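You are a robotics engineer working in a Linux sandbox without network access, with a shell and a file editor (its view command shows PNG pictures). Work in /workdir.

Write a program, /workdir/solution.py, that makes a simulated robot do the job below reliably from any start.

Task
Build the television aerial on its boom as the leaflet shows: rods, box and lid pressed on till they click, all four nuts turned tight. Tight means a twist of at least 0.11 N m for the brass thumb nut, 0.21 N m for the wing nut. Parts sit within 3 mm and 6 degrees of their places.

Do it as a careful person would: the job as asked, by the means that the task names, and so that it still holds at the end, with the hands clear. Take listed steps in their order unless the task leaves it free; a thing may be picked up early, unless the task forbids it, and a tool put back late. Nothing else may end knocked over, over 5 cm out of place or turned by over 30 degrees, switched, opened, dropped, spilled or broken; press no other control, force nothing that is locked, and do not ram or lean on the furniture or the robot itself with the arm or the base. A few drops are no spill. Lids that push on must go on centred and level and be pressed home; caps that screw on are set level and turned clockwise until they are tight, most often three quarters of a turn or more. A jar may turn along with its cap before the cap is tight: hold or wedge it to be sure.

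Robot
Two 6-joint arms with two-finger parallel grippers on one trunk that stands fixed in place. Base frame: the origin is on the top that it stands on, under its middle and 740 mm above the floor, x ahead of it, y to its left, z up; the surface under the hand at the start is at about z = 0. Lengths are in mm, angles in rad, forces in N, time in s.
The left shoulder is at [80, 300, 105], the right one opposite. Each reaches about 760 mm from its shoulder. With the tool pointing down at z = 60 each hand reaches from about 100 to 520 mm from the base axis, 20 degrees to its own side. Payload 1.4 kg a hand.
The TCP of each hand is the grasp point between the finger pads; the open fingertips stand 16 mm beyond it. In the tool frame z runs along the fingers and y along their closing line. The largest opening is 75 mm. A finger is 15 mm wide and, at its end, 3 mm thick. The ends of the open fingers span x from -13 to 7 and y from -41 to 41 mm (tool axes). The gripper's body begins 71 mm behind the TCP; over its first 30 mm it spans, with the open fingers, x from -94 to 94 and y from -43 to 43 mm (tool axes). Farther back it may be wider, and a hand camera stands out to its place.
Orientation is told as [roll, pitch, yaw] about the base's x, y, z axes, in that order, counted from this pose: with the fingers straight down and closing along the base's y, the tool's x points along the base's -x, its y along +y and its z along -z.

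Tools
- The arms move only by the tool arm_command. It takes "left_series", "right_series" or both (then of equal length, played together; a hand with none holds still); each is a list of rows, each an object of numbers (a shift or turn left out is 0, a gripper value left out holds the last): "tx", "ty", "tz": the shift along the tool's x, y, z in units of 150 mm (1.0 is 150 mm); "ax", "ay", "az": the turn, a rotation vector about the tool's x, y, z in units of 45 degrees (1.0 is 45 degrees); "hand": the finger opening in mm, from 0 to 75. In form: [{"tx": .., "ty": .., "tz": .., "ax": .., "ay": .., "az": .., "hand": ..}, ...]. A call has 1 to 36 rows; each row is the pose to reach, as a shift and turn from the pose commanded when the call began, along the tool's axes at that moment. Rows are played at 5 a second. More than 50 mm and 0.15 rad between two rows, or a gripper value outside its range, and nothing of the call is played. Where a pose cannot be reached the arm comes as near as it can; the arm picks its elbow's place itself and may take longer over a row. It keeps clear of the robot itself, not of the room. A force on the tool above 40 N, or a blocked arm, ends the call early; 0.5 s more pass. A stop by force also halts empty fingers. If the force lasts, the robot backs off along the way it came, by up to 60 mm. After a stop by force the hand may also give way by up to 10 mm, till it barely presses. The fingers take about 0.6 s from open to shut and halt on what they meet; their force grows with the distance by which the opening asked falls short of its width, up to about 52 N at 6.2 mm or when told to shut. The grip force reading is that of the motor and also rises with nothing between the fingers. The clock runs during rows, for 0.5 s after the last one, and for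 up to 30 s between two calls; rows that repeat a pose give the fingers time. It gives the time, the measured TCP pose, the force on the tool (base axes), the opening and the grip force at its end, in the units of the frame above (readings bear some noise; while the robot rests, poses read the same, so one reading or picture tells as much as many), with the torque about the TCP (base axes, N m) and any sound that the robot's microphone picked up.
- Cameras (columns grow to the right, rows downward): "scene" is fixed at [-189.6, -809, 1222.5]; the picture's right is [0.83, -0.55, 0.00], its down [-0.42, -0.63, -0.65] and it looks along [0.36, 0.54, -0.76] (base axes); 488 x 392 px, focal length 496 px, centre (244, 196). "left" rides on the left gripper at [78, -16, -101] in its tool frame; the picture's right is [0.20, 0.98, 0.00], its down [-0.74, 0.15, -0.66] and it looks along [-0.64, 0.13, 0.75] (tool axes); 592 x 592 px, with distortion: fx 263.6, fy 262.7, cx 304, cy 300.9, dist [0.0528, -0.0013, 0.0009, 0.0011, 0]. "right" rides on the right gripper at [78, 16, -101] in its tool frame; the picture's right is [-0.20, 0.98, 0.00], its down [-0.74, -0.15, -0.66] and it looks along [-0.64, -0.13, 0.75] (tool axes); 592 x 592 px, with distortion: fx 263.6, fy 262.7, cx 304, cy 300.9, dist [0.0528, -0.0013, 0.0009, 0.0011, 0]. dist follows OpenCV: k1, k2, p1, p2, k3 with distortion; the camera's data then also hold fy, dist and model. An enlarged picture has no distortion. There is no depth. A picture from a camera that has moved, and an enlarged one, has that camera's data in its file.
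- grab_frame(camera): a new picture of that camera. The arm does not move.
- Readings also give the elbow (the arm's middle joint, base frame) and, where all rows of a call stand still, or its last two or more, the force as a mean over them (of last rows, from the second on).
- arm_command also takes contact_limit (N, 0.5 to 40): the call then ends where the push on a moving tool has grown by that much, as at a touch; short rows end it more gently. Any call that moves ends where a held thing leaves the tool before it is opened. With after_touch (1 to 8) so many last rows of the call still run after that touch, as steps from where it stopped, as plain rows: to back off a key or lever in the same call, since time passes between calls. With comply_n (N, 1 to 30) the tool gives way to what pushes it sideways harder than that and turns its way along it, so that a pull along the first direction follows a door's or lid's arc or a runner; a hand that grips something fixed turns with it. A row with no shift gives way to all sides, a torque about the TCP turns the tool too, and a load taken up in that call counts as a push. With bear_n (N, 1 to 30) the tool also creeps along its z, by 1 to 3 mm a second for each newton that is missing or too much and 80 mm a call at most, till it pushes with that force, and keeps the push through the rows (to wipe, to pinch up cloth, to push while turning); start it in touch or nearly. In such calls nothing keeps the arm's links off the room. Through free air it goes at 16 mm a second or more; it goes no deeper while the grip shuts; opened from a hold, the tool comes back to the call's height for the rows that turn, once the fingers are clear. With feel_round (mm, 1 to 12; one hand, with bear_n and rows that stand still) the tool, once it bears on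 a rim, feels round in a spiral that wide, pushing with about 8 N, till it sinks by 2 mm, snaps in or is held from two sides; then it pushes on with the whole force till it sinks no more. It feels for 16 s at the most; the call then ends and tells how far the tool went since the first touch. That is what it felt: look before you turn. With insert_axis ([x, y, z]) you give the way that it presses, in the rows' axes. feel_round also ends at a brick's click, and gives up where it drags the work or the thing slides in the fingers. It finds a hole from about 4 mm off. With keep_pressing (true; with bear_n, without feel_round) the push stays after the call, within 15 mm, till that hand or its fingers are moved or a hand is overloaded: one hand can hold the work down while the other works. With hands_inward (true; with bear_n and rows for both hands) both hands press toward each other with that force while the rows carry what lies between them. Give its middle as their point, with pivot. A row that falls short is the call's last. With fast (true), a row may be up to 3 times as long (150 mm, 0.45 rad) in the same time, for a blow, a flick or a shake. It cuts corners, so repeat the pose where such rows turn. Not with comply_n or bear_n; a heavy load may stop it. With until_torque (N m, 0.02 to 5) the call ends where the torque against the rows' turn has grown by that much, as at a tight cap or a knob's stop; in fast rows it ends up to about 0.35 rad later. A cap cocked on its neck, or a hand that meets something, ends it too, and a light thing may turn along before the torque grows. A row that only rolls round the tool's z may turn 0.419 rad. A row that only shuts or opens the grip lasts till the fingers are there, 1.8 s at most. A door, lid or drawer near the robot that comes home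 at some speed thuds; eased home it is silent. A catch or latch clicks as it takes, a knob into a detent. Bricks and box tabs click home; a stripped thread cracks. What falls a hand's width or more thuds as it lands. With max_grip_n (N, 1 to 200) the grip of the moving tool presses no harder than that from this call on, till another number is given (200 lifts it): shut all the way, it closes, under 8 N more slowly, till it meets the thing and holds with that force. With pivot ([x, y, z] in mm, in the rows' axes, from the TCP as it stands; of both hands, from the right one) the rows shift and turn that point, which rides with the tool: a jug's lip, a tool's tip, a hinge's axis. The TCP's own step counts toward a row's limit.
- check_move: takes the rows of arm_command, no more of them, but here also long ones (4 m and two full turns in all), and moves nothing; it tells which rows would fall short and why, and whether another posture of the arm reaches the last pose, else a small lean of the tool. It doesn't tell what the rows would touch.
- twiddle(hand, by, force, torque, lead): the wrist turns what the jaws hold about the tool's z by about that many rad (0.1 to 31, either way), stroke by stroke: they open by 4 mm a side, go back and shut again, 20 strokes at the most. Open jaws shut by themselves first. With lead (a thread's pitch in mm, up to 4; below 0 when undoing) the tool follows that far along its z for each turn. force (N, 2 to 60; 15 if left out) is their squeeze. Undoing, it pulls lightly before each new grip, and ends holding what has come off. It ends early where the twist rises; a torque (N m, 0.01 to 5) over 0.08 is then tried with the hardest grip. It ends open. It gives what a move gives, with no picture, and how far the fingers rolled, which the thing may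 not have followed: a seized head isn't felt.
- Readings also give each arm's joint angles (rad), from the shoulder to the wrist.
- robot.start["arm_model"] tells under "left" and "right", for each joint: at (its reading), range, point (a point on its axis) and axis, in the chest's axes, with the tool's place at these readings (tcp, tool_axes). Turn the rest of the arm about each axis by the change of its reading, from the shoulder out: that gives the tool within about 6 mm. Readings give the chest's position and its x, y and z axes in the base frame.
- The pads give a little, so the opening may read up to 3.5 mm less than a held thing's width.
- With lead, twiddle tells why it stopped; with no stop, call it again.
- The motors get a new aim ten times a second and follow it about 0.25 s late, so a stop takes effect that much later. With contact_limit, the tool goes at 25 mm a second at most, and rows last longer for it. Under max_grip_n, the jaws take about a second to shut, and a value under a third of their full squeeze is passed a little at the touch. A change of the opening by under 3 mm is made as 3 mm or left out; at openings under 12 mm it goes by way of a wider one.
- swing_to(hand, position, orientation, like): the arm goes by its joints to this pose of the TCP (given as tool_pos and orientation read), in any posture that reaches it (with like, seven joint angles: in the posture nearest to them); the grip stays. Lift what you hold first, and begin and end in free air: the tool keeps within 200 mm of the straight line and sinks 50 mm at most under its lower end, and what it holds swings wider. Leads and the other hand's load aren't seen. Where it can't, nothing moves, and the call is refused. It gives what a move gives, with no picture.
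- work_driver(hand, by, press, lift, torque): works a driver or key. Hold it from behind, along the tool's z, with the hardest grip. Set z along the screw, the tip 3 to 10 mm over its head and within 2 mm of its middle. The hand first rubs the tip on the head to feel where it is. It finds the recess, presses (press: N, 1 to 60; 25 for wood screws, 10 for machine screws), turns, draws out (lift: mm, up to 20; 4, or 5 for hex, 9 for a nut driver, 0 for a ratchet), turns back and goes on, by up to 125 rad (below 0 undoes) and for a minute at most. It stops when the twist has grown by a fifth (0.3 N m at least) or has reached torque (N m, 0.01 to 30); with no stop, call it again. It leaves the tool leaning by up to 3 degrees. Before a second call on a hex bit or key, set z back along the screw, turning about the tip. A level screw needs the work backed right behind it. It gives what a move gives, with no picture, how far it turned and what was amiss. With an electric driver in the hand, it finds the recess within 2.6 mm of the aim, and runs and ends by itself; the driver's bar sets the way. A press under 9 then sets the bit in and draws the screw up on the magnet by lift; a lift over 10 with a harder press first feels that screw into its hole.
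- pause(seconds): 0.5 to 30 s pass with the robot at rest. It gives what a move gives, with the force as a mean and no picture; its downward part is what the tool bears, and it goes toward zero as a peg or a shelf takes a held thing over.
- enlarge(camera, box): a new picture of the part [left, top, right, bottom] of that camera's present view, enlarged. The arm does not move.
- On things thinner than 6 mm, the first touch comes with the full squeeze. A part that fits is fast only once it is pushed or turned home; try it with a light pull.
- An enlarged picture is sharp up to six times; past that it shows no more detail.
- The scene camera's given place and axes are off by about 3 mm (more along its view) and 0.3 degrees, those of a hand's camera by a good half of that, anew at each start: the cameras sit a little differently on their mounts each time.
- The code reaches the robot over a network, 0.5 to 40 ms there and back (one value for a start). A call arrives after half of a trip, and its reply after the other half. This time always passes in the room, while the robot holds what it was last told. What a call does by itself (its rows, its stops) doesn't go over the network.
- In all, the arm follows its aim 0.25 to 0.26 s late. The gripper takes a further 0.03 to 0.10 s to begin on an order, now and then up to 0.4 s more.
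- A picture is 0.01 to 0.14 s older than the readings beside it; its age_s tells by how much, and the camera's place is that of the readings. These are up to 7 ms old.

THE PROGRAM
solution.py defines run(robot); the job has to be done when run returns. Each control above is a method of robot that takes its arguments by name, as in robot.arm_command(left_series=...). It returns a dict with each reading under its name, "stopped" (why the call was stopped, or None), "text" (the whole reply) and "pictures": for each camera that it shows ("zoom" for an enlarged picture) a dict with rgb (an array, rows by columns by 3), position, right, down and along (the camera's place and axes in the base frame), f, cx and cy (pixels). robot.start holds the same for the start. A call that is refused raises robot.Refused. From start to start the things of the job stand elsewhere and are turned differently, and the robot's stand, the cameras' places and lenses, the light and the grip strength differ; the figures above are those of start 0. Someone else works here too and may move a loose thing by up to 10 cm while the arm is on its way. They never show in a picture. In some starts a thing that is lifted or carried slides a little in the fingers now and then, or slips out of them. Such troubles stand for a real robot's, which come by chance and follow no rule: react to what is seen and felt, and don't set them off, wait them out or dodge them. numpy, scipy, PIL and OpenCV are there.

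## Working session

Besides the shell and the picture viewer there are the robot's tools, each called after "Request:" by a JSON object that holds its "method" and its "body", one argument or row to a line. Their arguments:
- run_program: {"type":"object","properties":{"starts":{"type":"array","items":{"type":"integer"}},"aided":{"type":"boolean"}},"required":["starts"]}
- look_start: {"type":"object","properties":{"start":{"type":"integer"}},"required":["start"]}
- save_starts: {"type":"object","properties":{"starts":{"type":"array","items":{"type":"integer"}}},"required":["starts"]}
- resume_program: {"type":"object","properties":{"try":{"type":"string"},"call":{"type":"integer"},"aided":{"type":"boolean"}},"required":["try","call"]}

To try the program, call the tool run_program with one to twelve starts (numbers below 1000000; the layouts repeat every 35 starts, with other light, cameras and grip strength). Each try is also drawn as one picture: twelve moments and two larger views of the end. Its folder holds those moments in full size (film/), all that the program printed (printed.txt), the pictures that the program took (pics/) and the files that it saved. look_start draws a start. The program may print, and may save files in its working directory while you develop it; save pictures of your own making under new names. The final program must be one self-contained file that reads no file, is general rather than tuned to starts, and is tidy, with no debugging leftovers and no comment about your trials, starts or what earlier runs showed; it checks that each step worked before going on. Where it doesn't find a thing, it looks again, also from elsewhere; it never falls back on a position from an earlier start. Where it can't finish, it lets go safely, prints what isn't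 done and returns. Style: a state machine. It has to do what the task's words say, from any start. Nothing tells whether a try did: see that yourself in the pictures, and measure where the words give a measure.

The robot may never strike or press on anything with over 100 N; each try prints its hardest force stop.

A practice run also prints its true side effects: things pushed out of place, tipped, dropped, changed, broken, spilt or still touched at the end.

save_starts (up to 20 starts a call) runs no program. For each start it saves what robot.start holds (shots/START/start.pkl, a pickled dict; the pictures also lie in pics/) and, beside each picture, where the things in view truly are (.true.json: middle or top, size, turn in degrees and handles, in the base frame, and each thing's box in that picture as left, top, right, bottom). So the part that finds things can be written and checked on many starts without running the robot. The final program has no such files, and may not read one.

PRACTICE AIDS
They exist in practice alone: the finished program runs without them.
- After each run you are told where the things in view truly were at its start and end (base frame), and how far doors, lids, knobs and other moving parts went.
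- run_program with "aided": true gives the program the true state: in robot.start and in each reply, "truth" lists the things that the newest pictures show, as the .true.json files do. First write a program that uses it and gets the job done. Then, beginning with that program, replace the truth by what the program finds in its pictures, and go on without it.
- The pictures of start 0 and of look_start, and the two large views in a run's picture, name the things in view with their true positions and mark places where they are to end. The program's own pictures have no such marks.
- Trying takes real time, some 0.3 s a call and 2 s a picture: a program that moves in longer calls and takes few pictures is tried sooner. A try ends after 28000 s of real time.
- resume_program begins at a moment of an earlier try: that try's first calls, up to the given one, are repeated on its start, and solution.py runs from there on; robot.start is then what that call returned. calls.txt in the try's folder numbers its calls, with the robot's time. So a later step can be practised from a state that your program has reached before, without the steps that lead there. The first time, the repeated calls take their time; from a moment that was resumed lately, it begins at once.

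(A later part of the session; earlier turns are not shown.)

View /workdir/v/a.jpg

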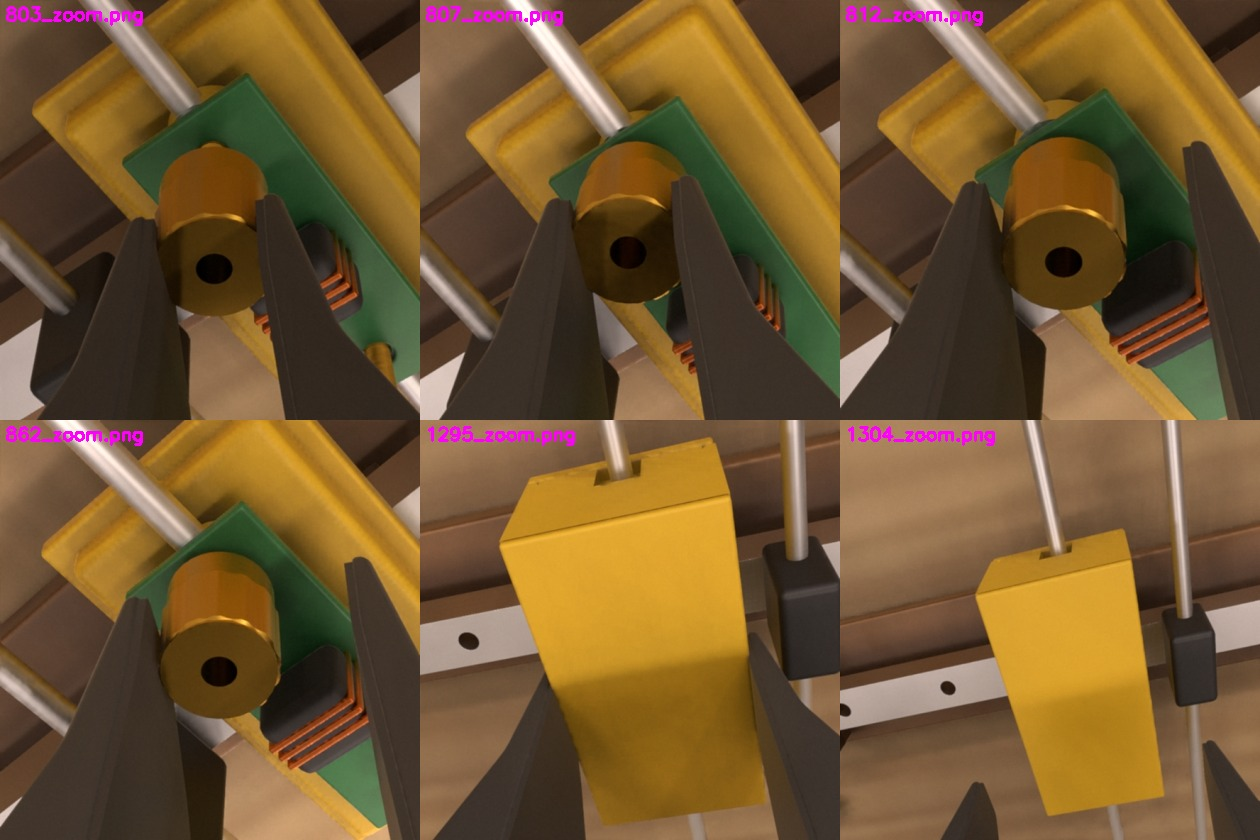

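```bash
cd /workdir; wc -l src/*.py; grep -n "heard" src/*.py; awk 'length>120{print FILENAME": "FNR": "$0}' src/*.py
```

```text
   225 src/a_geom.py
   157 src/b_shapes.py
   278 src/c_vision.py
   326 src/d_arm.py
   156 src/e_room.py
    99 src/f_calib.py
   225 src/g_parts.py
   306 src/h_cell.py
   437 src/i_grasp.py
   232 src/j_hands.py
   163 src/k_mount.py
   117 src/l_screw.py
   265 src/z_job.py
  2986 total
src/d_arm.py:156:        self.motors, self.heard = None, ""
src/d_arm.py:178:        self.heard += str(reply.get("heard") or "")
src/d_arm.py:287:            if self.follow([q, q], push=-force * Z) or "snap" in self.heard:
src/d_arm.py:290:        return "snap" in self.heard
src/g_parts.py:204:    fixed: bool = False     # a click has been heard, or a tight nut's twist has been felt
src/k_mount.py:31:        self.twin, self.arm.heard = np.eye(4), ""
src/k_mount.py:128:            return self.height > height and "snap" not in self.arm.heard
src/k_mount.py:152:            if self.height > stop + 1 and "snap" not in self.arm.heard:
src/k_mount.py:161:        return "snap" in self.arm.heard or self.arm.press(self.tool_at(self.height))
src/z_job.py:237:        if "snap" in load.arm.heard and self.at_seat:
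src/i_grasp.py: 410:         """For the risk that the part does not follow: least where the fingers catch it low and in line with its middle."""
```

```bash
cd /workdir; cat src/z_job.py
```

```text
# ---------------------------------------------------------------------------
# The job, as a state machine
# ---------------------------------------------------------------------------

class Job:
    """Each state is a method that returns the next state, or None at the end."""
    SETBACKS, MOVES, SEARCHES = 10, 24, 3    # allowed for one seat

    def __init__(self, robot):
        self.cell, self.seats = Hands(robot), seats()
        self.seat = self.part = self.planner = self.hold = self.load = self.fitter = self.place = None
        self.aside = False                   # the part is only to be moved out of the way
        self.at_seat = False                 # the part has been brought over its seat
        self.setbacks = self.moves = self.searches = 0

    def run(self, state):
        while state:
            try:
                state = state()
            except (Trouble, ValueError) as trouble:    # numpy raises the latter where a fit has no solution
                print(f"{state.__name__}: {trouble}")
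                self.setbacks += 1
                state = self.after_trouble(state)

    def after_trouble(self, state):
        if state == self.finish:
            return self.report if self.setbacks > self.SETBACKS + 6 else self.finish
        if self.setbacks > self.SETBACKS:
            return self.finish
        if state in (self.approach, self.pick, self.push):
            self.cell.failed_holds.append(self.hold.tool)
        if state == self.put_down and self.place is not None:
            self.cell.failed_places.append(self.place)
        if state in (self.set_up, self.calibrate):
            return self.set_up
        return state if state == self.survey else self.recover

    # Getting to know the room

    def set_up(self):
        self.cell.look_out(swing=(0.0, 0.4, -0.4)[self.setbacks % 3])
        self.cell.confirm_boom()
        return self.calibrate

    def calibrate(self):
        self.cell.calibrate()
        return self.survey

    def survey(self):
        cell = self.cell
        for place in cell.tiles():
            cell.scan(place)
        for part in cell.doubtful()[:8]:
            cell.look_again(part)
        cell.surveyed = True
        return self.choose

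    def search(self):
        """Look for the part that is wanted next: at doubtful things first, then all over the table."""
        cell, kind = self.cell, self.seat.kind
        self.searches += 1
        alike = [part for part in cell.loose() if part.kind.colour == kind.colour and self.searches > 1]
        looks = [functools.partial(cell.look_again, part) for part in cell.doubtful() + alike]
        for look in looks + [functools.partial(cell.scan, place) for place in cell.tiles()]:
            look()
            if any(part.kind is kind for part in cell.loose()):
                return self.choose
        return self.search if self.searches < self.SEARCHES else self.finish

    def look_round(self):
        """Look for a part round the place where it was last known to be."""
        cell, part = self.cell, self.part
        cell.forget(part)
        for offset in ((0, 0, 0), (0, 0, 0), (90, 0, 0), (-90, 0, 0), (0, 100, 0), (0, -100, 0)):
            if cell.missing(part.kind) > 0:
                cell.scan(part.core + offset, (260, 320, 400))
        return self.choose

    # Bringing a part to its seat

    def choose(self):
        cell = self.cell
        waiting = [seat for seat in self.seats if not seat.done]
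        self.moves += 1
        if not waiting or self.moves > self.MOVES:
            return self.finish
        self.seat, self.at_seat = waiting[0], False
        if self.seat.part:
            return self.check_seat
        fitting = [part for part in cell.loose() if part.kind is self.seat.kind]
        if not fitting:
            return self.search
        fitting.sort(key=lambda part: (part is not self.part, part.score < 0.6,
                                       norm(part.core - self.seat.pose(cell.boom)[:3, 3])))
        in_the_way = cell.lying_at(self.seat) if self.moves < self.MOVES / 2 else []
        for part in in_the_way + fitting + cell.neighbours(fitting[0])[:3] * (self.moves > 2):
            seat = next((seat for seat in waiting if seat.kind is part.kind), None)
            if seat and self.plan(part, seat):
                self.aside = seat is not self.seat or any(other is not part for other in in_the_way)
                return self.approach
        self.part = fitting[0]
        return self.look_round

    def plan(self, part, seat):
        """Find a hold that begins a chain to the seat, or a way to push the part.  Returns whether there is one."""
        underside = part.kind.underside(part.pose)
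        part.pose = shift(0, 0, -underside * (underside < 4.5)) @ part.pose
        self.part, self.planner = part, Planner(self.cell, part, seat)
        cost, self.hold = self.planner.first_hold()
        if cost > 5.5:
            gain = 0.2 if self.hold or self.moves < 6 else -0.4
            self.hold = (Pusher(self.cell, part, beneath=False).find(gain) or self.hold
                         or Pusher(self.cell, part, beneath=True).find(gain))
        return self.hold is not None

    def approach(self):
        if self.cell.approach(self.part, self.hold):
            return self.pick if self.hold.grasp else self.push
        return self.choose if self.part in self.cell.parts else self.look_round

    def push(self):
        self.cell.push(self.part, self.hold)
        return self.look_round

    def pick(self):
        self.load = load = self.cell.close_on(self.part, self.hold)
        load.lift(30)
        load.check(load.squared())
        if load.cocked:
            self.cell.failed_holds.append(self.hold.tool)
            return self.put_back
        self.fitter = Fitter(self.cell, load, self.seat)
        return self.fit if load.grasp.mounts and not self.aside and self.fitter.can_reach() else self.put_down

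    def put_down(self):
        load = self.load
        for _ in range(3):
            self.place = self.planner.destination(load.arm, load.G, load.width, load.opening)
            if self.place is not None and self.cell.bring_over(load, self.place):
                self.cell.set_down(load, self.place)
                self.load = None
                return self.choose
            self.planner = Planner(self.cell, self.part, self.planner.seat)
        self.cell.failed_holds.append(self.hold.tool)
        return self.put_back

    def put_back(self):
        self.cell.put_back(self.load)
        self.load = None
        return self.look_round

    def fit(self):
        self.at_seat = True
        self.fitter.hover()
        if not self.fitter.can_reach():
            raise Trouble(f"the {self.part.kind.name} has slid too far in the hand")
        self.fitter.enter()
        return {"rests": self.release, "clicks": self.press, "screws": self.screw}[self.seat.fixing]

    def press(self):
        self.seat.fixed = self.fitter.press()
        if not self.seat.fixed:
            raise Trouble(f"the {self.part.kind.name} has not clicked")
        return self.release

    def release(self):
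        load, self.load = self.load, None
        self.seat.part, load.part.mounted = load.part, True
        self.cell.let_go(load, 45 * Z)
        return self.check_seat

    def screw(self):
        """Turn tight the nut that is in the hand, or the one that has been left on its stud."""
        seat, load, self.load = self.seat, self.load, None
        seat.part, self.part.held, self.part.mounted = self.part, False, True
        winder = Winder(self.cell, self.fitter.arm, seat)
        if load is None:
            winder.come_down()
        winder.run_down()
        seat.fixed, seat.part.pose = True, winder.nut
        winder.arm.grip(winder.opening)
        winder.arm.withdraw(45 * Z)
        return self.check_seat

    def check_seat(self):
        """See how the part lies on its seat, now that it has been let go."""
        cell, seat, part = self.cell, self.seat, self.part
        place = seat.pose(cell.boom)
        found = cell.find_at_seat(cell.active, seat, part.pose) if seat.part and cell.active else None
        for _ in range(2):
            if found is None:
                found = cell.find_at_seat(cell.face(place[:3, 3], (190, 240, 300)), seat, part.pose)
        off = carry(np.eye(4) if found is None else found, seat.key) - seat.key
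        on_line = found is not None and norm(off[:2]) < 3 and found[2, 2] > math.cos(8 * DEG)
        if seat.fixed or on_line and seat.fixing == "rests" and off[2] < 3:
            turned = on_line and seat.fixing == "screws"
            part.pose = place @ level(found) @ shift(*-level(found)[:3, 3]) if turned else place
            return self.tick_off
        if found is not None:
            part.pose = place @ found
        if on_line and seat.fixing == "screws" and off[2] < seat.entry - 2:
            return self.screw
        seat.part, part.mounted = None, False
        return self.look_round if found is None else self.choose

    def tick_off(self):
        self.seat.part, self.part.mounted, self.seat.done = self.part, True, True
        self.setbacks = self.moves = self.searches = 0
        self.cell.failed_holds.clear()
        if all(seat.done for seat in self.seats if seat.kind is self.part.kind):
            for part in self.cell.loose():
                if part.kind is self.part.kind:
                    part.kind, part.pose, part.score = UNKNOWN, shift(*part.core[:2], 0), 0.0
        return self.choose

    # Setbacks, and the end

    def recover(self):
        """Get the hand into free air, and find out where the part has got to."""
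        load, arm = self.load, self.cell.active
        if load and load.part.held:
            arm.grip(0)
            load.part.pose = arm.pose @ inv(load.G)
            if not load.gone:
                return self.recover_load
            load.part.held = False
        self.load = None
        if arm:
            self.cell.back_off(arm)
        if self.part is None or self.seat.done:
            return self.choose
        near_seat = norm((self.part.core - self.seat.pose(self.cell.boom)[:3, 3])[:2]) < 45
        return self.check_seat if self.at_seat and near_seat or self.seat.part else self.look_round

    def recover_load(self):
        load = self.load
        if "snap" in load.arm.heard and self.at_seat:
            self.seat.fixed = True
            return self.release
        load.lift()
        try:
            load.check()
        except Trouble:
            return self.put_back
        self.at_seat, self.planner = False, Planner(self.cell, self.part, self.planner.seat)
        return self.put_down if self.setbacks < self.SETBACKS - 2 else self.put_back

    def finish(self):
        cell, load, self.load = self.cell, self.load, None
        if load and load.part.held and not load.gone:
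            load.lift()
            cell.put_back(load)
        if cell.active:
            cell.back_off(cell.active)
            cell.park()
        return self.report

    def report(self):
        waiting = [seat.kind.name for seat in self.seats if not seat.done]
        print("Not done: " + ", ".join(waiting) if waiting else "The aerial is built.")


def run(robot):
    job = Job(robot)
    job.run(job.set_up)
```

```bash
cd /workdir; cat src/k_mount.py
```

```text
# ---------------------------------------------------------------------------
# Bringing a held part onto its seat
# ---------------------------------------------------------------------------

FIRST_ROLL = -1.75                           # rad: the wrist's roll when it begins to turn a nut


class Search:
    """How likely the way in lies at each offset from where the pictures show it."""
    GRID = np.stack(np.mgrid[-3:3.1:0.25, -3:3.1:0.25], -1).reshape(-1, 2)
    CATCH = 0.9                              # mm by which a part may miss, and still go in

    def __init__(self):
        self.odds = (1 + (self.GRID ** 2).sum(1) / 2) ** -2.5

    def catches(self, across, axes=(1, 1)):
        return 0.85 / (1 + (np.linalg.norm((self.GRID - across) * axes, axis=-1) / self.CATCH) ** 6)

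    def best(self):
        return self.GRID[np.argmax(self.catches(self.GRID[:, None]) @ self.odds)]

    def missed(self, across, axes=(1, 1)):
        self.odds = self.odds * (1 - self.catches(across, axes))


class Fitter:
    """Is guided by pictures of both the part and what it goes on.  boom is the boom's pose as this arm meets it."""

    def __init__(self, cell, load, seat):
        self.cell, self.load, self.arm, self.seat, self.boom = cell, load, load.arm, seat, cell.boom
        self.twin, self.arm.heard = np.eye(4), ""
        self.landed = None                   # the offset at which the part has last been stopped

    def can_reach(self):
        """Choose which way round the part goes on.  Returns whether the hand can take it there, held as it is."""
        seat, twins = self.seat, self.load.kind.twins
        if seat.fixing == "screws":
            twins = [turn(Z, yaw * DEG) for yaw in range(0, 360, 5)]
        lowest = 0.0 if seat.fixing == "clicks" else 2.5
        tools = np.array([seat.pose(self.cell.boom) @ shift(0, 0, lowest) @ twin @ self.load.G for twin in twins])
        costs = access_cost(self.cell.obstacles(self.arm), from_above(tools, seat.entry + 5, 20), self.load.opening)
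        if seat.fixing == "screws":
            costs += 5 * np.abs(self.arm.roll(self.arm.solve(tools)[0]) - FIRST_ROLL)
        self.twin = twins[np.argmin(costs)]
        return np.isfinite(costs.min()) and self.arm in mounting_arms(self.cell, seat)

    def tool_at(self, height):
        """The tool's pose with the part so high above its seat."""
        return self.seat.pose(self.boom) @ shift(0, 0, height) @ self.twin @ self.load.G

    def offset(self):
        """The nudge of the part's key point from its place, along the boom's axes."""
        key = shift(*self.seat.key)
        return gap(key, inv(self.seat.pose(self.boom)) @ self.arm.pose @ inv(self.load.G) @ inv(self.twin) @ key)

    @property
    def height(self):
        return self.offset()[2]

    def slopes(self):
        """How the offset changes with each joint."""
        key = carry(self.load.part.pose @ inv(self.twin), self.seat.key)
        to_boom = np.kron(np.eye(2), self.boom[:3, :3].T)
        return to_boom @ lever(key - self.arm.pose[:3, 3]) @ self.arm.jacobian(self.arm.q)

    def find_boom(self, view, doubt, guide=None):
        hidden_by = [(self.load.kind.shape, self.load.part.pose), self.load.hand()]
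        found = self.cell.find_boom_at(self.seat, view, self.boom, doubt, hidden_by, guide)
        self.boom = self.boom if found is None else found
        return found is not None

    def look_close(self, doubt_mm=1.2):
        seat = np.clip(self.load.kind.skin, (-42, -42, -15), (42, 42, 0))
        if self.load.kind in (BASE, REFLECTOR, ROD):
            seat = np.r_[seat, [(0, -50, 0), (0, 42, 0)]]
        view = self.arm.look(np.r_[self.load.close_up(), carry(self.seat.pose(self.boom), seat)], 1.1)
        if not self.load.examine(view, [self.load.G], 0.6, 1.0):
            self.load.check()
        on_base = self.load.kind in (DIPOLE, BOARD, THUMB_NUT)
        if doubt_mm > 2 or not on_base:
            self.find_boom(view, trust((doubt_mm, doubt_mm, 0.1), 0.1))
        if on_base:
            self.find_boom(view, trust((1.0, 1.0, 0.1), 0.1), BASE)

    def hover(self):
        """Carry the part to above its seat, and look at both."""
        points = carry(self.seat.pose(self.boom), self.load.kind.skin)
        clear = 8 - self.cell.obstacles(self.arm).loose.above(points).min()
        self.load.carry_to(self.tool_at(max(self.seat.entry + 14, clear)))
        self.load.check()
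        if not any(self.find_boom(self.arm.look(), trust(mm, 0.6)) for mm in (2.0, 5.0)):
            raise Trouble("the boom does not show under the hand")

    def steer(self, across, height):
        """Move the key point by the fewest joints: the wrist's for the side, the shoulder's for the height."""
        off, J = self.offset(), self.slopes()
        miss = np.r_[np.subtract(across, off[:2]), height - off[2], -off[5]]
        miss[2:] *= np.abs(miss[2:]) > (1.2, 0.009 if self.seat.fixing != "screws" else np.inf)
        joints = [3, 4] + [1] * bool(miss[2]) + [5] * bool(miss[3])
        rows = [0, 1] + [2] * bool(miss[2]) + [5] * bool(miss[3])
        steps = np.zeros(6)
        steps[joints] = np.linalg.solve(J[np.ix_(rows, joints)], miss[np.minimum(rows, 3)])
        self.load.moved(self.arm.inch(steps))
        return np.abs(steps).max() > JUMP / 2

    def shoulder_step(self, height):
        """The shoulder alone raises or lowers the part nearly on its line."""
        return np.eye(6)[1] * (height - self.height) / self.slopes()[2, 1]

    def line_up(self, across):
        """Hold the part just above its entry, so that it will come down this far beside the middle."""
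        entry = self.seat.entry
        for doubt_mm in (2.5, 1.2, 1.2, 1.2, 1.2):
            self.look_close(doubt_mm)
            off, drift = self.offset(), self.slopes()[:2, 1] / self.slopes()[2, 1]
            if norm(off[3:5]) > 0.06:
                self.load.move(self.tool_at(entry + 3.5), step_mm=4, step_rad=0.03)
                continue
            close = norm(off[:2] - (off[2] - entry) * drift - across) < 0.45 and off[2] > entry
            square = abs(off[5]) < 0.015 or self.seat.fixing == "screws"
            if close and square or not self.steer(across + 2.5 * drift, entry + 2.5):
                return

    def caught(self, height):
        """Whether the part has been stopped above this height, and stays there when the hand feels for the way in."""
        def too_high():
            self.look_close()
            return self.height > height and "snap" not in self.arm.heard

        if not too_high():
            return False
        self.landed = self.offset()
        self.arm.feel_round()
        self.load.moved(None)
        return too_high()

    def enter(self):
        """Get the part onto its studs or into its hole, and down to its stop.

        A picture tells depth worst.  Where the part stays on the entry's rim, its height is known from that touch."""
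        entry, stop, lifted, search = self.seat.entry, self.seat.stop, 0.0, Search()
        for _ in range(8):
            self.load.move(self.tool_at(entry + 3), step_mm=3, step_rad=0.03)
            self.line_up(search.best())
            self.load.moved(self.arm.follow(self.arm.q + np.outer((0.5, 1), self.shoulder_step(entry - 5.5))))
            if self.caught(entry - 2.8):
                lift = np.clip(lifted + self.landed[2] + 0.4 - entry, -2, 2) - lifted
                sight = carry(self.arm.pose, self.arm.mount[:3, 3]) - self.seat.pose(self.boom)[:3, 3] - entry * Z
                self.boom, lifted = pose(sight * lift / sight[2]) @ self.boom, lifted + lift
                search.missed(self.landed[:2] - (sight * lift / sight[2])[:2])
                continue
            if self.height > stop + 1 and "snap" not in self.arm.heard:
                self.load.move(self.tool_at(stop - 2), step_mm=3)
            if not self.caught(stop + 2.8):
                return
            search.missed(self.landed[:2], (0, 1) if self.seat.fixing == "clicks" else (1, 1))
        raise Trouble(f"the {self.load.kind.name} does not go on")

    def press(self):
        """Returns whether the part has clicked home."""
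        return "snap" in self.arm.heard or self.arm.press(self.tool_at(self.height))
```

```bash
cd /workdir; sed -n 145,326p src/d_arm.py
```

```text
class Arm(Kinematics):
    """The motors stop short of their aim by their friction, so each row leads its goal by that much."""

    def __init__(self, robot, side):
        super().__init__(robot.start["arm_model"][side], robot.start["chest position"])
        self.robot, self.side = robot, side
        self.mount = CAMERA[side]
        self.friction = np.array([4.5, 13, 11, 12, 11, 9]) * 1e-3
        self.droop = np.zeros(6)
        self.slack = np.zeros(6)              # on which side of its play each link is, -1 to 1
        self.motors, self.heard = None, ""
        self.trail = collections.deque(maxlen=20)   # the postures in which the last moves began, the latest first
        self.note(robot.start)
        self.aim, self.aim_known = self.motors.copy(), False
        self.hand = self.opening

    def note(self, reply):
        """Take over the readings of a reply."""
        motors = np.array(reply[self.side + "_joint angles"])[[0, 1, 3, 4, 5, 6]]
        if self.motors is not None:
            self.slack = np.clip(self.slack + (motors - self.motors) / PLAY, -1, 1)
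        self.motors, self.q = motors, motors - PLAY * self.slack
        self.pose = self.pose_at(self.q)
        self.opening = reply[self.side + "_finger_gap"]
        self.force = np.array(reply.get(self.side + "_mean force", reply[self.side + "_contact_force"]))
        self.reply = reply

    def call(self, tool, **arguments):
        try:
            reply = getattr(self.robot, tool)(**arguments)
        except self.robot.Refused as refusal:
            raise Trouble(f"{tool} was refused: {refusal}") from refusal
        self.heard += str(reply.get("heard") or "")
        if self.side + "_joint angles" in reply:
            self.note(reply)
        return reply

    def send(self, aims, hand=None, **options):
        """Play these joint aims as rows.  Returns why the robot stopped early, or None."""
        for first in range(0, len(aims), 36):
            chunk = np.array(aims[first:first + 36])
            rows = []
            for T in inv(self.chain(self.aim)[0]) @ self.chain(chunk)[0]:
                numbers = np.r_[T[:3, 3] / 150, rotvec(T[:3, :3]) / (45 * DEG)]
                rows.append(dict(zip(("tx", "ty", "tz", "ax", "ay", "az"), numbers.tolist())))
            if hand is not None:
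                rows[0]["hand"] = self.hand = float(hand)
            reply = self.call("arm_command", **{self.side + "_series": rows}, **options)
            stopped = reply["stopped"] or next((key for key in reply if "out of reach" in key), None)
            self.aim = chunk[-1]
            if stopped:
                self.aim, self.aim_known = self.motors.copy(), False
                return stopped
        return None

    def anchor(self):
        """Give the robot an absolute aim where the arm is now, since the errors of rows add up.  It ends any push."""
        aim = np.clip(self.motors - self.droop, self.limits[0] + 0.02, self.limits[1] - 0.02)
        T = self.chain(aim)[0]
        with contextlib.suppress(Trouble):
            reply = self.call("swing_to", hand=self.side, position=T[:3, 3].tolist(),
                              orientation=Rotation.from_matrix(T[:3, :3] @ DOWN).as_euler("xyz").tolist(),
                              like=np.insert(aim, 2, 0).tolist())
            self.aim, self.aim_known = aim, not reply["stopped"]

    def follow(self, path, push=(0, 0, 0), free=False, **options):
        """Go through these postures.  push gives a force (N) to bear with, for all rows or for each."""
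        path = np.atleast_2d(path)
        loads = self.strain(path, push)
        held, way, aims = self.q.copy(), np.zeros(6), []
        for q, load in zip(path, loads):
            moves = np.abs(q - held) > 2e-3
            way[moves], held[moves] = np.sign(q - held)[moves], q[moves]
            aims.append(held + way * (self.friction + PLAY) + load - self.droop)
        rest = aims[-1] - way * self.friction
        before, rows = self.aim, []
        for aim in aims + [aims[-1], rest]:
            aim = np.clip(aim, self.limits[0] + 0.003, self.limits[1] - 0.003)
            distance, angle = apart(*self.chain(np.array([before, aim]))[0])
            n = 1 + int(max(distance / 44, angle / 0.13))
            rows += [before + (aim - before) * k / n for k in range(1, n + 1)]
            before = aim
        self.trail.appendleft(self.q)
        stopped = self.send(rows, **options)
        if free and self.aim_known:
            miss = self.q - path[-1]
            if np.abs(miss).max() > 0.035:
                self.aim_known = False
            else:
                far = np.abs(path[-1] - (path[-3] if len(path) > 2 else self.trail[0])) > 0.01
                self.friction = np.clip(self.friction - 0.15 * far * way * miss, 0.002, 0.04)
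                self.droop += 0.15 * far * miss
        return stopped

    def glide(self, T, step_mm=30.0, step_rad=0.1, **options):
        """Take the tool to a pose along a straight line."""
        path, margin = self.solve(line_between(self.pose, T, step_mm, step_rad))
        if margin.min() < -0.03:
            raise NoWay("a pose is out of reach")
        return self.follow(path, **options)

    def withdraw(self, way):
        """Take the hand away by a shift.  Where the arm cannot go straight on, the shoulder gains the height."""
        path, margin = self.solve(line_between(self.pose, pose(way) @ self.pose, 12))
        path = [self.q, *path[np.cumprod(margin > -0.01) > 0]]
        short = self.pose[2, 3] + way[2] - self.pose_at(path[-1])[2, 3]
        if short > 2:
            path += list(path[-1] + np.outer((0.5, 1), np.eye(6)[1] * short / self.jacobian(path[-1])[2, 1]))
        return self.follow(path[1:] or path)

    def inch(self, steps):
        """Turn single joints by a little.  They stick and then jump, so each is led more and more until it has gone."""
        way = np.sign(steps) * (np.abs(steps) > JUMP / 2)
        goal = self.q + steps
        for lead in (0.5, 0.7, 0.9, 1.1, 1.3, 1.6, 2.0, None):
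            going = (way * (goal - self.q) > JUMP / 2) & (lead is not None)
            aim = np.where(going, goal + way * (PLAY + (lead or 0) * self.friction), self.motors) - self.droop
            stopped = way.any() and self.send([np.where(way != 0, aim, self.aim)])
            if stopped or not going.any():
                return stopped

    def settle(self, T, within=1.2):
        """Correct what is left between the TCP and a place close by: by the wrist, and one more joint for the depth."""
        for _ in range(3):
            miss, J = gap(self.pose, T)[:3], self.jacobian(self.q)[:3]
            deep = max((1, 2), key=lambda joint: abs(J[:, joint] @ self.pose[:3, 2]))
            joints = [3, 4] + [deep] * bool(abs(miss @ self.pose[:3, 2]) > max(within, 0.4 * self.height_doubt))
            steps = np.zeros(6)
            steps[joints] = np.clip(np.linalg.lstsq(J[:, joints], miss, rcond=None)[0], -0.04, 0.04)
            if norm(miss) < within or np.abs(steps).max() < JUMP / 2 or self.inch(steps):
                return

    def feel_round(self):
        """Bear down on a rim, and let the robot seek the way in along a spiral."""
        self.send([self.aim] * 3, bear_n=5, feel_round=3, insert_axis=(-self.chain(self.aim)[0][2, :3]).tolist())
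        self.anchor()

    def press(self, T):
        """Bear down at this pose harder and harder, until something snaps home.  Returns whether it has."""
        q = self.solve(T)[0]
        for force in range(9, 40, 3):
            if self.follow([q, q], push=-force * Z) or "snap" in self.heard:
                break
        self.follow([q, q], push=np.outer((force / 2 * self.aim_known, 0), -Z))
        return "snap" in self.heard

    def grip(self, opening, **options):
        """Open or shut the fingers, and give them time to get there."""
        self.send([self.aim] * 4, hand=opening, **options)

    def look(self, points=None, border=1.15):
        """A picture of the hand's camera; enlarged round these points, if any are given."""
        box_px = None if points is None else self.frame_round(points, border)
        if box_px is None:
            view = View(self.call("grab_frame", camera=self.side)["pictures"][self.side])
        else:
            view = View(self.call("enlarge", camera=self.side, box=box_px)["pictures"]["zoom"])
        view.pose = self.pose @ self.mount
        view.height_doubt = self.height_doubt
        return view

    @property
    def height_doubt(self):
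        """By how much the hand's height may be misjudged: the farther the arm is stretched, the more."""
        return max(1.3, (norm((self.pose[:3, 3] - self.base)[:2]) - 280) / 75)

    def frame_round(self, points, border):
        """The square part of the picture that holds these points, or None if that is most of it."""
        uv = self.lens.pixels(carry(inv(self.pose @ self.mount), points))
        low, high = np.clip(uv.min(0), 0, self.lens.size), np.clip(uv.max(0), 0, self.lens.size)
        side = max(border * (high - low).max(), self.lens.size[0] / 6)
        if side > 0.75 * self.lens.size[0]:
            return None
        corner = np.clip((low + high - side) / 2, 0, self.lens.size - side)
        return [int(v) for v in (*corner, *(corner + side))]

    def lens(self):
        return View(self.robot.start["pictures"][self.side])
```

```bash
cd /workdir; cat src/l_screw.py; sed -n 185,225p src/g_parts.py; sed -n 405,415p src/i_grasp.py
```

```text
# ---------------------------------------------------------------------------
# Turning a nut tight
# ---------------------------------------------------------------------------

@dataclass
class Thread:
    pitch: float            # mm
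    tight: float            # N m, as the task asks
    behind: float           # rad by which the pads lag the nut, so that their squeeze helps to turn it


THREADS = {WING_NUT: Thread(1.0, 0.21, 0.13), THUMB_NUT: Thread(0.7, 0.11, 0.0)}


class Winder:
    """Turns a nut that is on its stud, stroke by stroke.  nut is its pose as this arm meets it."""

    def __init__(self, cell, arm, seat):
        self.cell, self.arm, self.seat, self.kind, self.thread = cell, arm, seat, seat.kind, THREADS[seat.kind]
        self.grasp = next(grasp for grasp in GRASPS[seat.kind] if grasp.mounts)
        self.opening = self.grasp.width + 11
        self.nut = self.upright(seat.part.pose)
        self.G = inv(self.nut) @ arm.pose
        self.wanted = 1.35 * self.thread.tight + STIFFNESS[5] * np.clip(arm.friction[5], 0.007, 0.016)   # as read

    @staticmethod
    def upright(T):
        return shift(0, 0, T[2, 3]) @ level(T)

    def twist(self):
        return self.arm.reply[self.arm.side + "_torque"][2]

    def turned(self, angle):
        return self.nut @ shift(0, 0, -self.thread.pitch * angle / (2 * math.pi)) @ turn(Z, -angle)

    def room(self):
        """The turns, from here to the end of the wrist's roll."""
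        turns = np.arange(0.13, 4.4, 0.13)
        q, margin = self.arm.solve(np.array([self.turned(a) @ self.G for a in turns]))
        return turns[np.cumprod((margin > 0.0) & (self.arm.roll(q) < -FIRST_ROLL + 0.2)) > 0]

    def wind(self, turns, **options):
        """Turn the nut clockwise, bearing on it lightly.  Returns why the robot stopped early, or None."""
        path = self.arm.solve(np.array([self.turned(a) @ self.G for a in turns]))[0]
        stopped = self.arm.follow(path, push=-2.5 * Z, **options)
        short = (gap(self.turned(turns[-1]) @ self.G, self.arm.pose)[5] + 0.3) % (2 * math.pi) - 0.3
        self.nut = self.turned(turns[-1] - short)
        return stopped

    def regrip(self, force, behind):
        """Let go of the nut, turn the hand back as far as it goes, and take hold again."""
        arm, G = self.arm, turn(Z, behind) @ self.grasp.pose
        arm.grip(self.opening)
        now = gap(self.nut @ G, arm.pose)[5]
        backs = np.arange(-0.5, 0.75, 1 / len(self.kind.twins)) * 2 * math.pi
        rolls = arm.roll(arm.q) - 0.92 * (backs - now)
        q, margin = arm.solve(np.array([self.nut @ turn(Z, back) @ G for back in backs]))
        backs = backs[(margin > 0) & (arm.roll(q) > FIRST_ROLL - 0.2) & (np.abs(arm.roll(q) - rolls) < 1)]
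        if not len(backs):
            raise NoWay(f"the hand cannot go back round the {self.kind.name}")
        back = backs.max()
        turns = np.linspace(now, back, 3 + int(abs(back - now) / 0.13))[1:]
        rises = np.minimum(4, 8 * np.minimum(np.abs(turns - now), np.abs(back - turns)))
        path = [self.nut @ shift(0, 0, rise) @ turn(Z, a) @ G for a, rise in zip(turns, rises)]
        stopped = arm.follow(arm.solve(np.array(path))[0])
        self.nut = self.nut @ turn(Z, back)
        self.look()
        arm.settle(self.nut @ G, 2.2)
        arm.grip(0, max_grip_n=force)
        self.G = inv(self.nut) @ arm.pose
        if stopped or abs(arm.opening - self.grasp.width + 1) > 3:
            raise Trouble(f"the fingers did not shut on the {self.kind.name}")

    def come_down(self):
        """Bring the open hand from free air round a nut that has been let go, and take hold."""
        arm = self.arm
        twin = max(self.kind.twins, key=lambda twin: arm.solve(self.nut @ twin @ self.grasp.pose)[1])
        self.nut = self.nut @ twin
        self.cell.travel(arm, arm.solve(shift(0, 0, 30) @ self.nut @ self.grasp.pose)[0], hand=self.opening)
        self.look()
        if arm.glide(self.nut @ self.grasp.pose, step_mm=6):
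            raise Trouble(f"the fingers met something at the {self.kind.name}")
        self.regrip(GRIP, 0.0)

    def look(self):
        view = self.arm.look(carry(self.nut, self.kind.skin), 1.6)
        doubt = np.linalg.inv(trust((1.5, 1.5, 1.0), (0.7, 0.7, 6 if self.kind is WING_NUT else 0.1)))
        found = seek(self.kind.shape, self.nut, view, doubt, self.cell.blockers(self.arm, self.seat.part))
        if found.score > 0.5:
            self.nut = self.upright(found.pose)

    def tighten(self):
        """Turn by small steps with the hardest grip.  Returns the greatest twist that has been read."""
        self.regrip(200, self.thread.behind)
        twists = [0.0, 0.0]
        for angle in np.arange(0.06, min(self.room()[-1], 1.6), 0.06):
            q = self.arm.solve(self.turned(angle) @ self.G)[0]
            if self.arm.send([q + self.arm.strain(q, -2.5 * Z) - self.arm.droop] * 2):
                break
            twists.append(self.twist())
            means = np.convolve(twists, np.ones(3) / 3, "valid")
            if means[-1] > self.wanted or means[-1] < 0.7 * means.max() > 0.7 * self.thread.tight:
                break
        self.nut = self.turned(-gap(self.nut @ self.G, self.arm.pose)[5])
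        self.arm.send([self.arm.motors - self.arm.droop])
        return np.convolve(twists + [0], np.ones(3) / 3, "valid").max()

    def run_down(self):
        for _ in range(40):
            turns = self.room()
            stopped = len(turns) and self.wind(turns, until_torque=0.5 * self.thread.tight)
            if (stopped or self.twist() > 0.7 * self.thread.tight) and self.tighten() > self.wanted - 0.03:
                return
            self.regrip(GRIP, self.thread.behind / 2)
        raise Trouble(f"the {self.kind.name} does not get tight")


        if tried.count((kind, number)) < 2 and sum(k is kind for k, _ in tried) < 3:
            tried.append((kind, number))
            parts.append(fitted(kind, kind.dropped(swung(view, *shifted), view, floor)))
    parts.sort(key=lambda part: -part.score)
    if parts and 0.3 < parts[0].score < 0.62:
        parts += [part for part in [fitted(part.kind, part.pose, 0.75) for part in parts[:3]] if part.score > 0.65]
    return max(parts, key=lambda part: part.score, default=None)


@dataclass(eq=False)
class Seat:
    """Where a part belongs, and how it is fixed there: "rests", "clicks" or "screws"."""
    kind: Kind
    place: tuple            # from the middle of the boom's top
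    fixing: str
    entry: float            # how far above its seat the part first meets what guides it
    stop: float = 0.0       # how far above its seat the part comes to rest before it is fixed
    key: tuple = (0, 0, 0)  # the point of the part that has to be aligned
    part: Part = None       # once it may no longer be lifted off
    fixed: bool = False     # a click has been heard, or a tight nut's twist has been felt
    done: bool = False

    def pose(self, boom):
        return boom @ shift(0, 0, BOOM_TOP) @ shift(*self.place)


def seats():
    """In the order of the leaflet."""
    clamp = np.mean(STUDS)
    return [Seat(BLOCK, (0, clamp, 0), "rests", 44),
            Seat(STRAP, (0, clamp, 22), "rests", 22),
            *[Seat(WING_NUT, (0, y, 26), "screws", 18, 6) for y in STUDS],
            Seat(BASE, (0, BOX_HOLE, 0), "clicks", 11, 1),
            Seat(DIPOLE, (0, BOX_HOLE + 35.4, 0.4), "rests", 18, key=(0, -35.4, 8.6)),
            Seat(BOARD, (0, BOX_HOLE, 13.8), "rests", 13.2),
            *[Seat(THUMB_NUT, (x, BOX_HOLE, 15.9), "screws", 11.1, 5.3) for x in TERMINALS],
            Seat(LID, (0, BOX_HOLE, 3), "clicks", 6, 1),
            Seat(REFLECTOR, (0, REFLECTOR_HOLE, 0), "clicks", 11, 1),
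            *[Seat(ROD, (0, y, 0), "clicks", 11, 1) for y in ROD_HOLES]]


    def depth(self, T, way):
        """How far below its top the fingers catch the part."""
        return -self.body.clearance(self.tips, pose(18 * unit(way)) @ T)

    def slip_cost(self, T, way):
        """For the risk that the part does not follow: least where the fingers catch it low and in line with its middle."""
        ends, depth = T[:, :3, 3] + TIP * T[:, :3, 2], self.depth(T, way)
        aside = np.abs((ends - self.balance) @ cross(Z, unit(way))) / (3 + 0.5 * self.part.kind.spread)
        return np.where(depth > 0.5, 6 / np.maximum(depth, 4) + np.maximum(5 - depth, 0), np.inf) + aside

    def improve(self, best, around, tools, ways):
```

```bash
cd /workdir; ls; ls run* -d; grep -l "pop" */*/printed.txt 2>/dev/null | head; cat dev/mr.py; cat dev/l.sh; cat dev/tr.sh
```

```text
dev
pics
runs
shots
solution.py
src
src_bak1
src_bak2
src_bak3
src_bak4
src_bak5
src_bak6
src_bak7
src_bak8
start0
summary.py
v
runs
def run(robot):
    robot=Spy(robot)
    if SPOIL and int(robot.start["left_tool_pos"][0]*10)%2: spoil()
    try:
        if CK: job,state=resume(robot)
        else: job=Job(robot);state=job.set_up
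        job.run(state)
    except Exception:
        print(traceback.format_exc());raise
    _print('done',sum(s.done for s in job.seats),'of 19; cpu %.0f'%time.process_time())
SPOIL=False
#!/bin/bash
# l.sh run [from to] : compact log
sed 's/^\[\([0-9]*\) [^]]*\]/\1/; s/  */ /g; s/; the commanded pose is now the measured one//g; s/{.stopped in row.*//; s/\[ /[/g; s/ \]/]/g; s/\. / /g; s/\.\]/]/g' /workdir/runs/$1/dbg.txt | grep -v "None {.stops so far.: .[^}]*}" | awk -v a=${2:-0} -v b=${3:-99999} '$1>=a && $1<=b' | cut -c1-${W:-170}
#!/bin/bash
# tr.sh run : troubles only
for d in /workdir/runs/$1*; do echo "== $(basename $d) $(tail -1 $d/dbg.txt | cut -c1-50) MISS $(grep -c MISS $d/dbg.txt) picks $(grep -c '> pick' $d/dbg.txt)"; sed 's/^\[\([0-9]*\) [^]]*\]/\1/; s/  */ /g' $d/dbg.txt | grep -E '^[0-9]+ [a-z_]+: |thud|crack|Traceback' | sed 's/; the commanded.*//; s/stopped in row [0-9]* ([a-z]* hand)://; s/the fingers/fingers/; s/ the / /g; s/; nothing moved//' | cut -c1-100 | uniq -f1 -c | sed 's/^ *1 //; s/^ *\([0-9]*\) \([0-9]* [a-z]\)/x\1 \2/' | head -${2:-24} | tr '\n' '|'; echo; done
```

```bash
cd /workdir; cat runs/04[6-9]*/dbg.txt runs/05*/dbg.txt | grep -o "heard[^,}]*[,}]" | sort | uniq -c | sort -rn | head -20; grep -n "pop" runs/0*/dbg.txt | cut -c1-220 | head -20
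```

```text
    488 heard': 'snap'}
      2 heard': 'thud',
      1 heard': 'snap,
      1 heard': 'snap',
      1 heard': 'pop'}
      1 heard': 'pop',
runs/046_start40/dbg.txt:701:[1692 2982s r4134 c202]    ! arm_command None {'heard': 'pop'}
runs/046_start40/dbg.txt:702:[1692 2982s r4134 c202]   pressed True snappop p [324.9 -10.1  48.4] F [ 1.9 -4.5  1.7] aim-m [-5. -5.  2. -4.  8. -3.] gap 15.5
runs/052_start80/dbg.txt:368:[752 1460s r1702 c113]    ! arm_command stopped in row 17 (right hand): the torque grew by the amount asked; the commanded pose is now the measured one {'heard': 'pop', 'stopped in row 17 (ri
```

```bash
cd /workdir; W=170 dev/l.sh 052_start80 725 800 | head -70
```

```text
725 > check_seat board
726 at_seat [-0.4 0.2 0.5 0.1 0.3 0.2] [0.89, 0.9, 0.77, 0.85]
726 > tick_off board
726 true 
726 > choose board
726 chain thumb nut [488 -201 9] tilt 2 cost 0.00 right w 14 z [0.04 0 -1] M
726 > approach thumb nut
729 refind thumb nut 0.91 moved [3.57 2.26 -2.12 -1.25 2.91 -2.62] vs rest [-1.83 -1.01 0.64]
729 hold.follow [3.57 2.26 -2.12 -1.25 2.91 -2.62] floor -2.0 score 0.85
729 > pick thumb nut
731 hold.follow [0.91 -2.15 0.54 0.28 0.45 -1.43] floor -1.5 score 0.96
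732 settled [-0.72 -0.45 0.33] -> [-0.72 -0.45 0.33 -0.04 0.04 0.08] calls 0 F [-1.6 -1.1 -1]
735 held thumb nut True [0.94, 0.94] G [-0.8 -0.1 -0.3 0.1 0.3 0.2] gap 12.5
735 > fit thumb nut
740 look 0.94 [-1 -0.2 -0.3 0.1 0.3 0.1] guide 0.68 [2 -1 -0.1] off [-2.5 1 26.9 0.5 -0.3 0.2] 
742 look 0.94 [-1 -0.3 -0.3 -0.2 0.2 -0.2] guide 0.77 [-0.8 0.3 -0.1] off [1.9 -1.7 14 0.2 -0 -0.5] 
742 look 0.94 [-1 -0.3 -0.3 -0.2 0.2 -0.2] guide 0.92 [-0.8 0.2 -0.1] off [1.9 -1.6 14 0.2 -0 -0.5] 
745 look 0.93 [-1 -0.2 -0.2 -0.2 0.3 -0.2] guide 0.9 [-0.1 -0.1 -0.1] off [0.3 -0.2 12.7 0.6 0.6 -0.3] 
747 look 0.93 [-1 -0.2 -0.2 -0.2 0.2 -0.2] guide 0.93 [-0.4 0 -0] off [0.6 -0.5 10.8 0.3 0.6 -0.3] 
748 ! arm_command None {'the right tool went since the first touch': [0.4, 0.1, -2.0]}
749 FELT 19s [-1.1, 0.0, 7.6] anchor moved [1.2 -0.85 1.85] [-0.7 -0.1 -0.5] True
750 look 0.96 [-2 0.4 0.7 2.6 6.8 -1.6] guide 0.67 [0.4 -0.4 -0] off [2.8 -0.5 4.4 0.7 2.8 -1.4] 
751 look 0.96 [-2.3 0.4 1.1 2.6 7.3 -2.3] guide 0.66 [0.4 -0.4 -0] off [2.8 -0.6 4.8 0.9 3.3 -2] 
751 > screw thumb nut
752 ! arm_command stopped in row 17 (right hand): the torque grew by the amount asked {'heard': 'pop', 'stopped in row 17 (right hand)': 'the torque grew by the amount as
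752 wind 3.90 stopped in row 17 (right hand): the torque grew by the amount asked z 51.4 roll -0.26 M -0.03 F [2.4 5.3 3.7]
760 settled [-1.61 -2.68 -5.96] -> [-1.29 -0.2 -0.97 -0.33 0.12 0.55] calls 5 F [-1.5 -2.6 -1.3]
761 regrip (200, 0.0) 0.91 [0.47 -1.02 -0.18 0.07 -0.18 0.55] z 53.0 gap 12.2 None
788 tighten 0.07 [0.05, 0.04, 0.03, 0.08, 0.07, 0.06, 0.01, 0.02, 0.05, 0.03, 0.01, 0.04, 0.03, 0.07, 0.07, 0.0, 0.02, 0.04, 0.08, 0.05, 0.06, 0.08, 0.07, 0.05, 0.07, 0.0
798 settled [-4.07 -2.47 -5.22] -> [-1.11 0.08 0.13 -0.4 -0.59 0.66] calls 7 F [1.5 2.8 0.3]
799 regrip (30.0, 0.0) 0.94 [0.38 -1.05 0.13 0.7 -0.13 0.66] z 53.8 gap 12.5 None
```

```bash
cd /workdir; W=190 dev/l.sh 046_start40 1672 1700 | head -40; cat runs/05[2]*/dbg.txt runs/049*/dbg.txt | grep "pressed" | awk '{print $6,$7}' | sort | uniq -c; grep -n "heard" dev/*.py | cut -c1-200
```

```text
1673 look 0.6 [0.3 1.1 0.6 2.7 -1.4 0.7] guide 0.54 [0.3 -1.4 1.2] off [0.9 -2.8 14.2 -1 -0.4 -0.4] T[331, -13, 50] -90 3
1676 look 0.65 [0.3 1.1 0.7 2.8 -1.4 0.8] guide 0.53 [0.2 -1.2 1.2] off [0.3 -1.6 13.9 -0.7 -0.2 -0.3] T[331, -12, 50] -90 3
1681 look 0.63 [0.2 1.1 0.7 2.7 -1.2 1] guide 0.54 [0.4 -1 1.2] off [-0.1 -2 13.9 -0.8 0 -0.2] T[330, -12, 50] -90 3
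1683 look 0.68 [0.1 1.1 0.8 2.9 -1.3 0.9] guide 0.58 [0.4 -0.9 1.2] off [-0.6 -1 6.8 -0 0.5 -0.3] T[330, -11, 43] -90 4
1685 look 0.63 [0.1 -0.2 0.8 -0.4 -1.2 -0.9] guide 0.52 [0.6 -0.2 1.1] off [-0.3 0.2 -0.8 4 0.3 -0.5] T[331, -9, 35] -90 4
1685 > press reflector
1691 ! arm_command None {'heard': 'snap'}
1692 ! arm_command None {'heard': 'pop'}
1692 pressed True snappop p [324.9 -10.1 48.4] F [1.9 -4.5 1.7] aim-m [-5 -5 2 -4 8 -3] gap 15.5
1692 > release reflector
1693 ! arm_command None {'heard': 'snap'}
1694 > check_seat reflector
1695 at_seat [0.1 -0.3 -1.2 -3.8 -0.6 0.6] [0.63, 0.52, 0.6, 0.68]
1695 > tick_off reflector
1695 true T[330, -9, 34] -89 0
1695 > choose reflector
1695 chain rod [463 -192 8] tilt 90 cost 1.82 right w 24 z [-0.06 0.73 -0.68] 
1695 > approach rod
      1 False p
    257 True snap
      1 True snap,
dev/dbg.py:96:def _press(self,r,T): state(self,'  pressed',r,self.heard)
```

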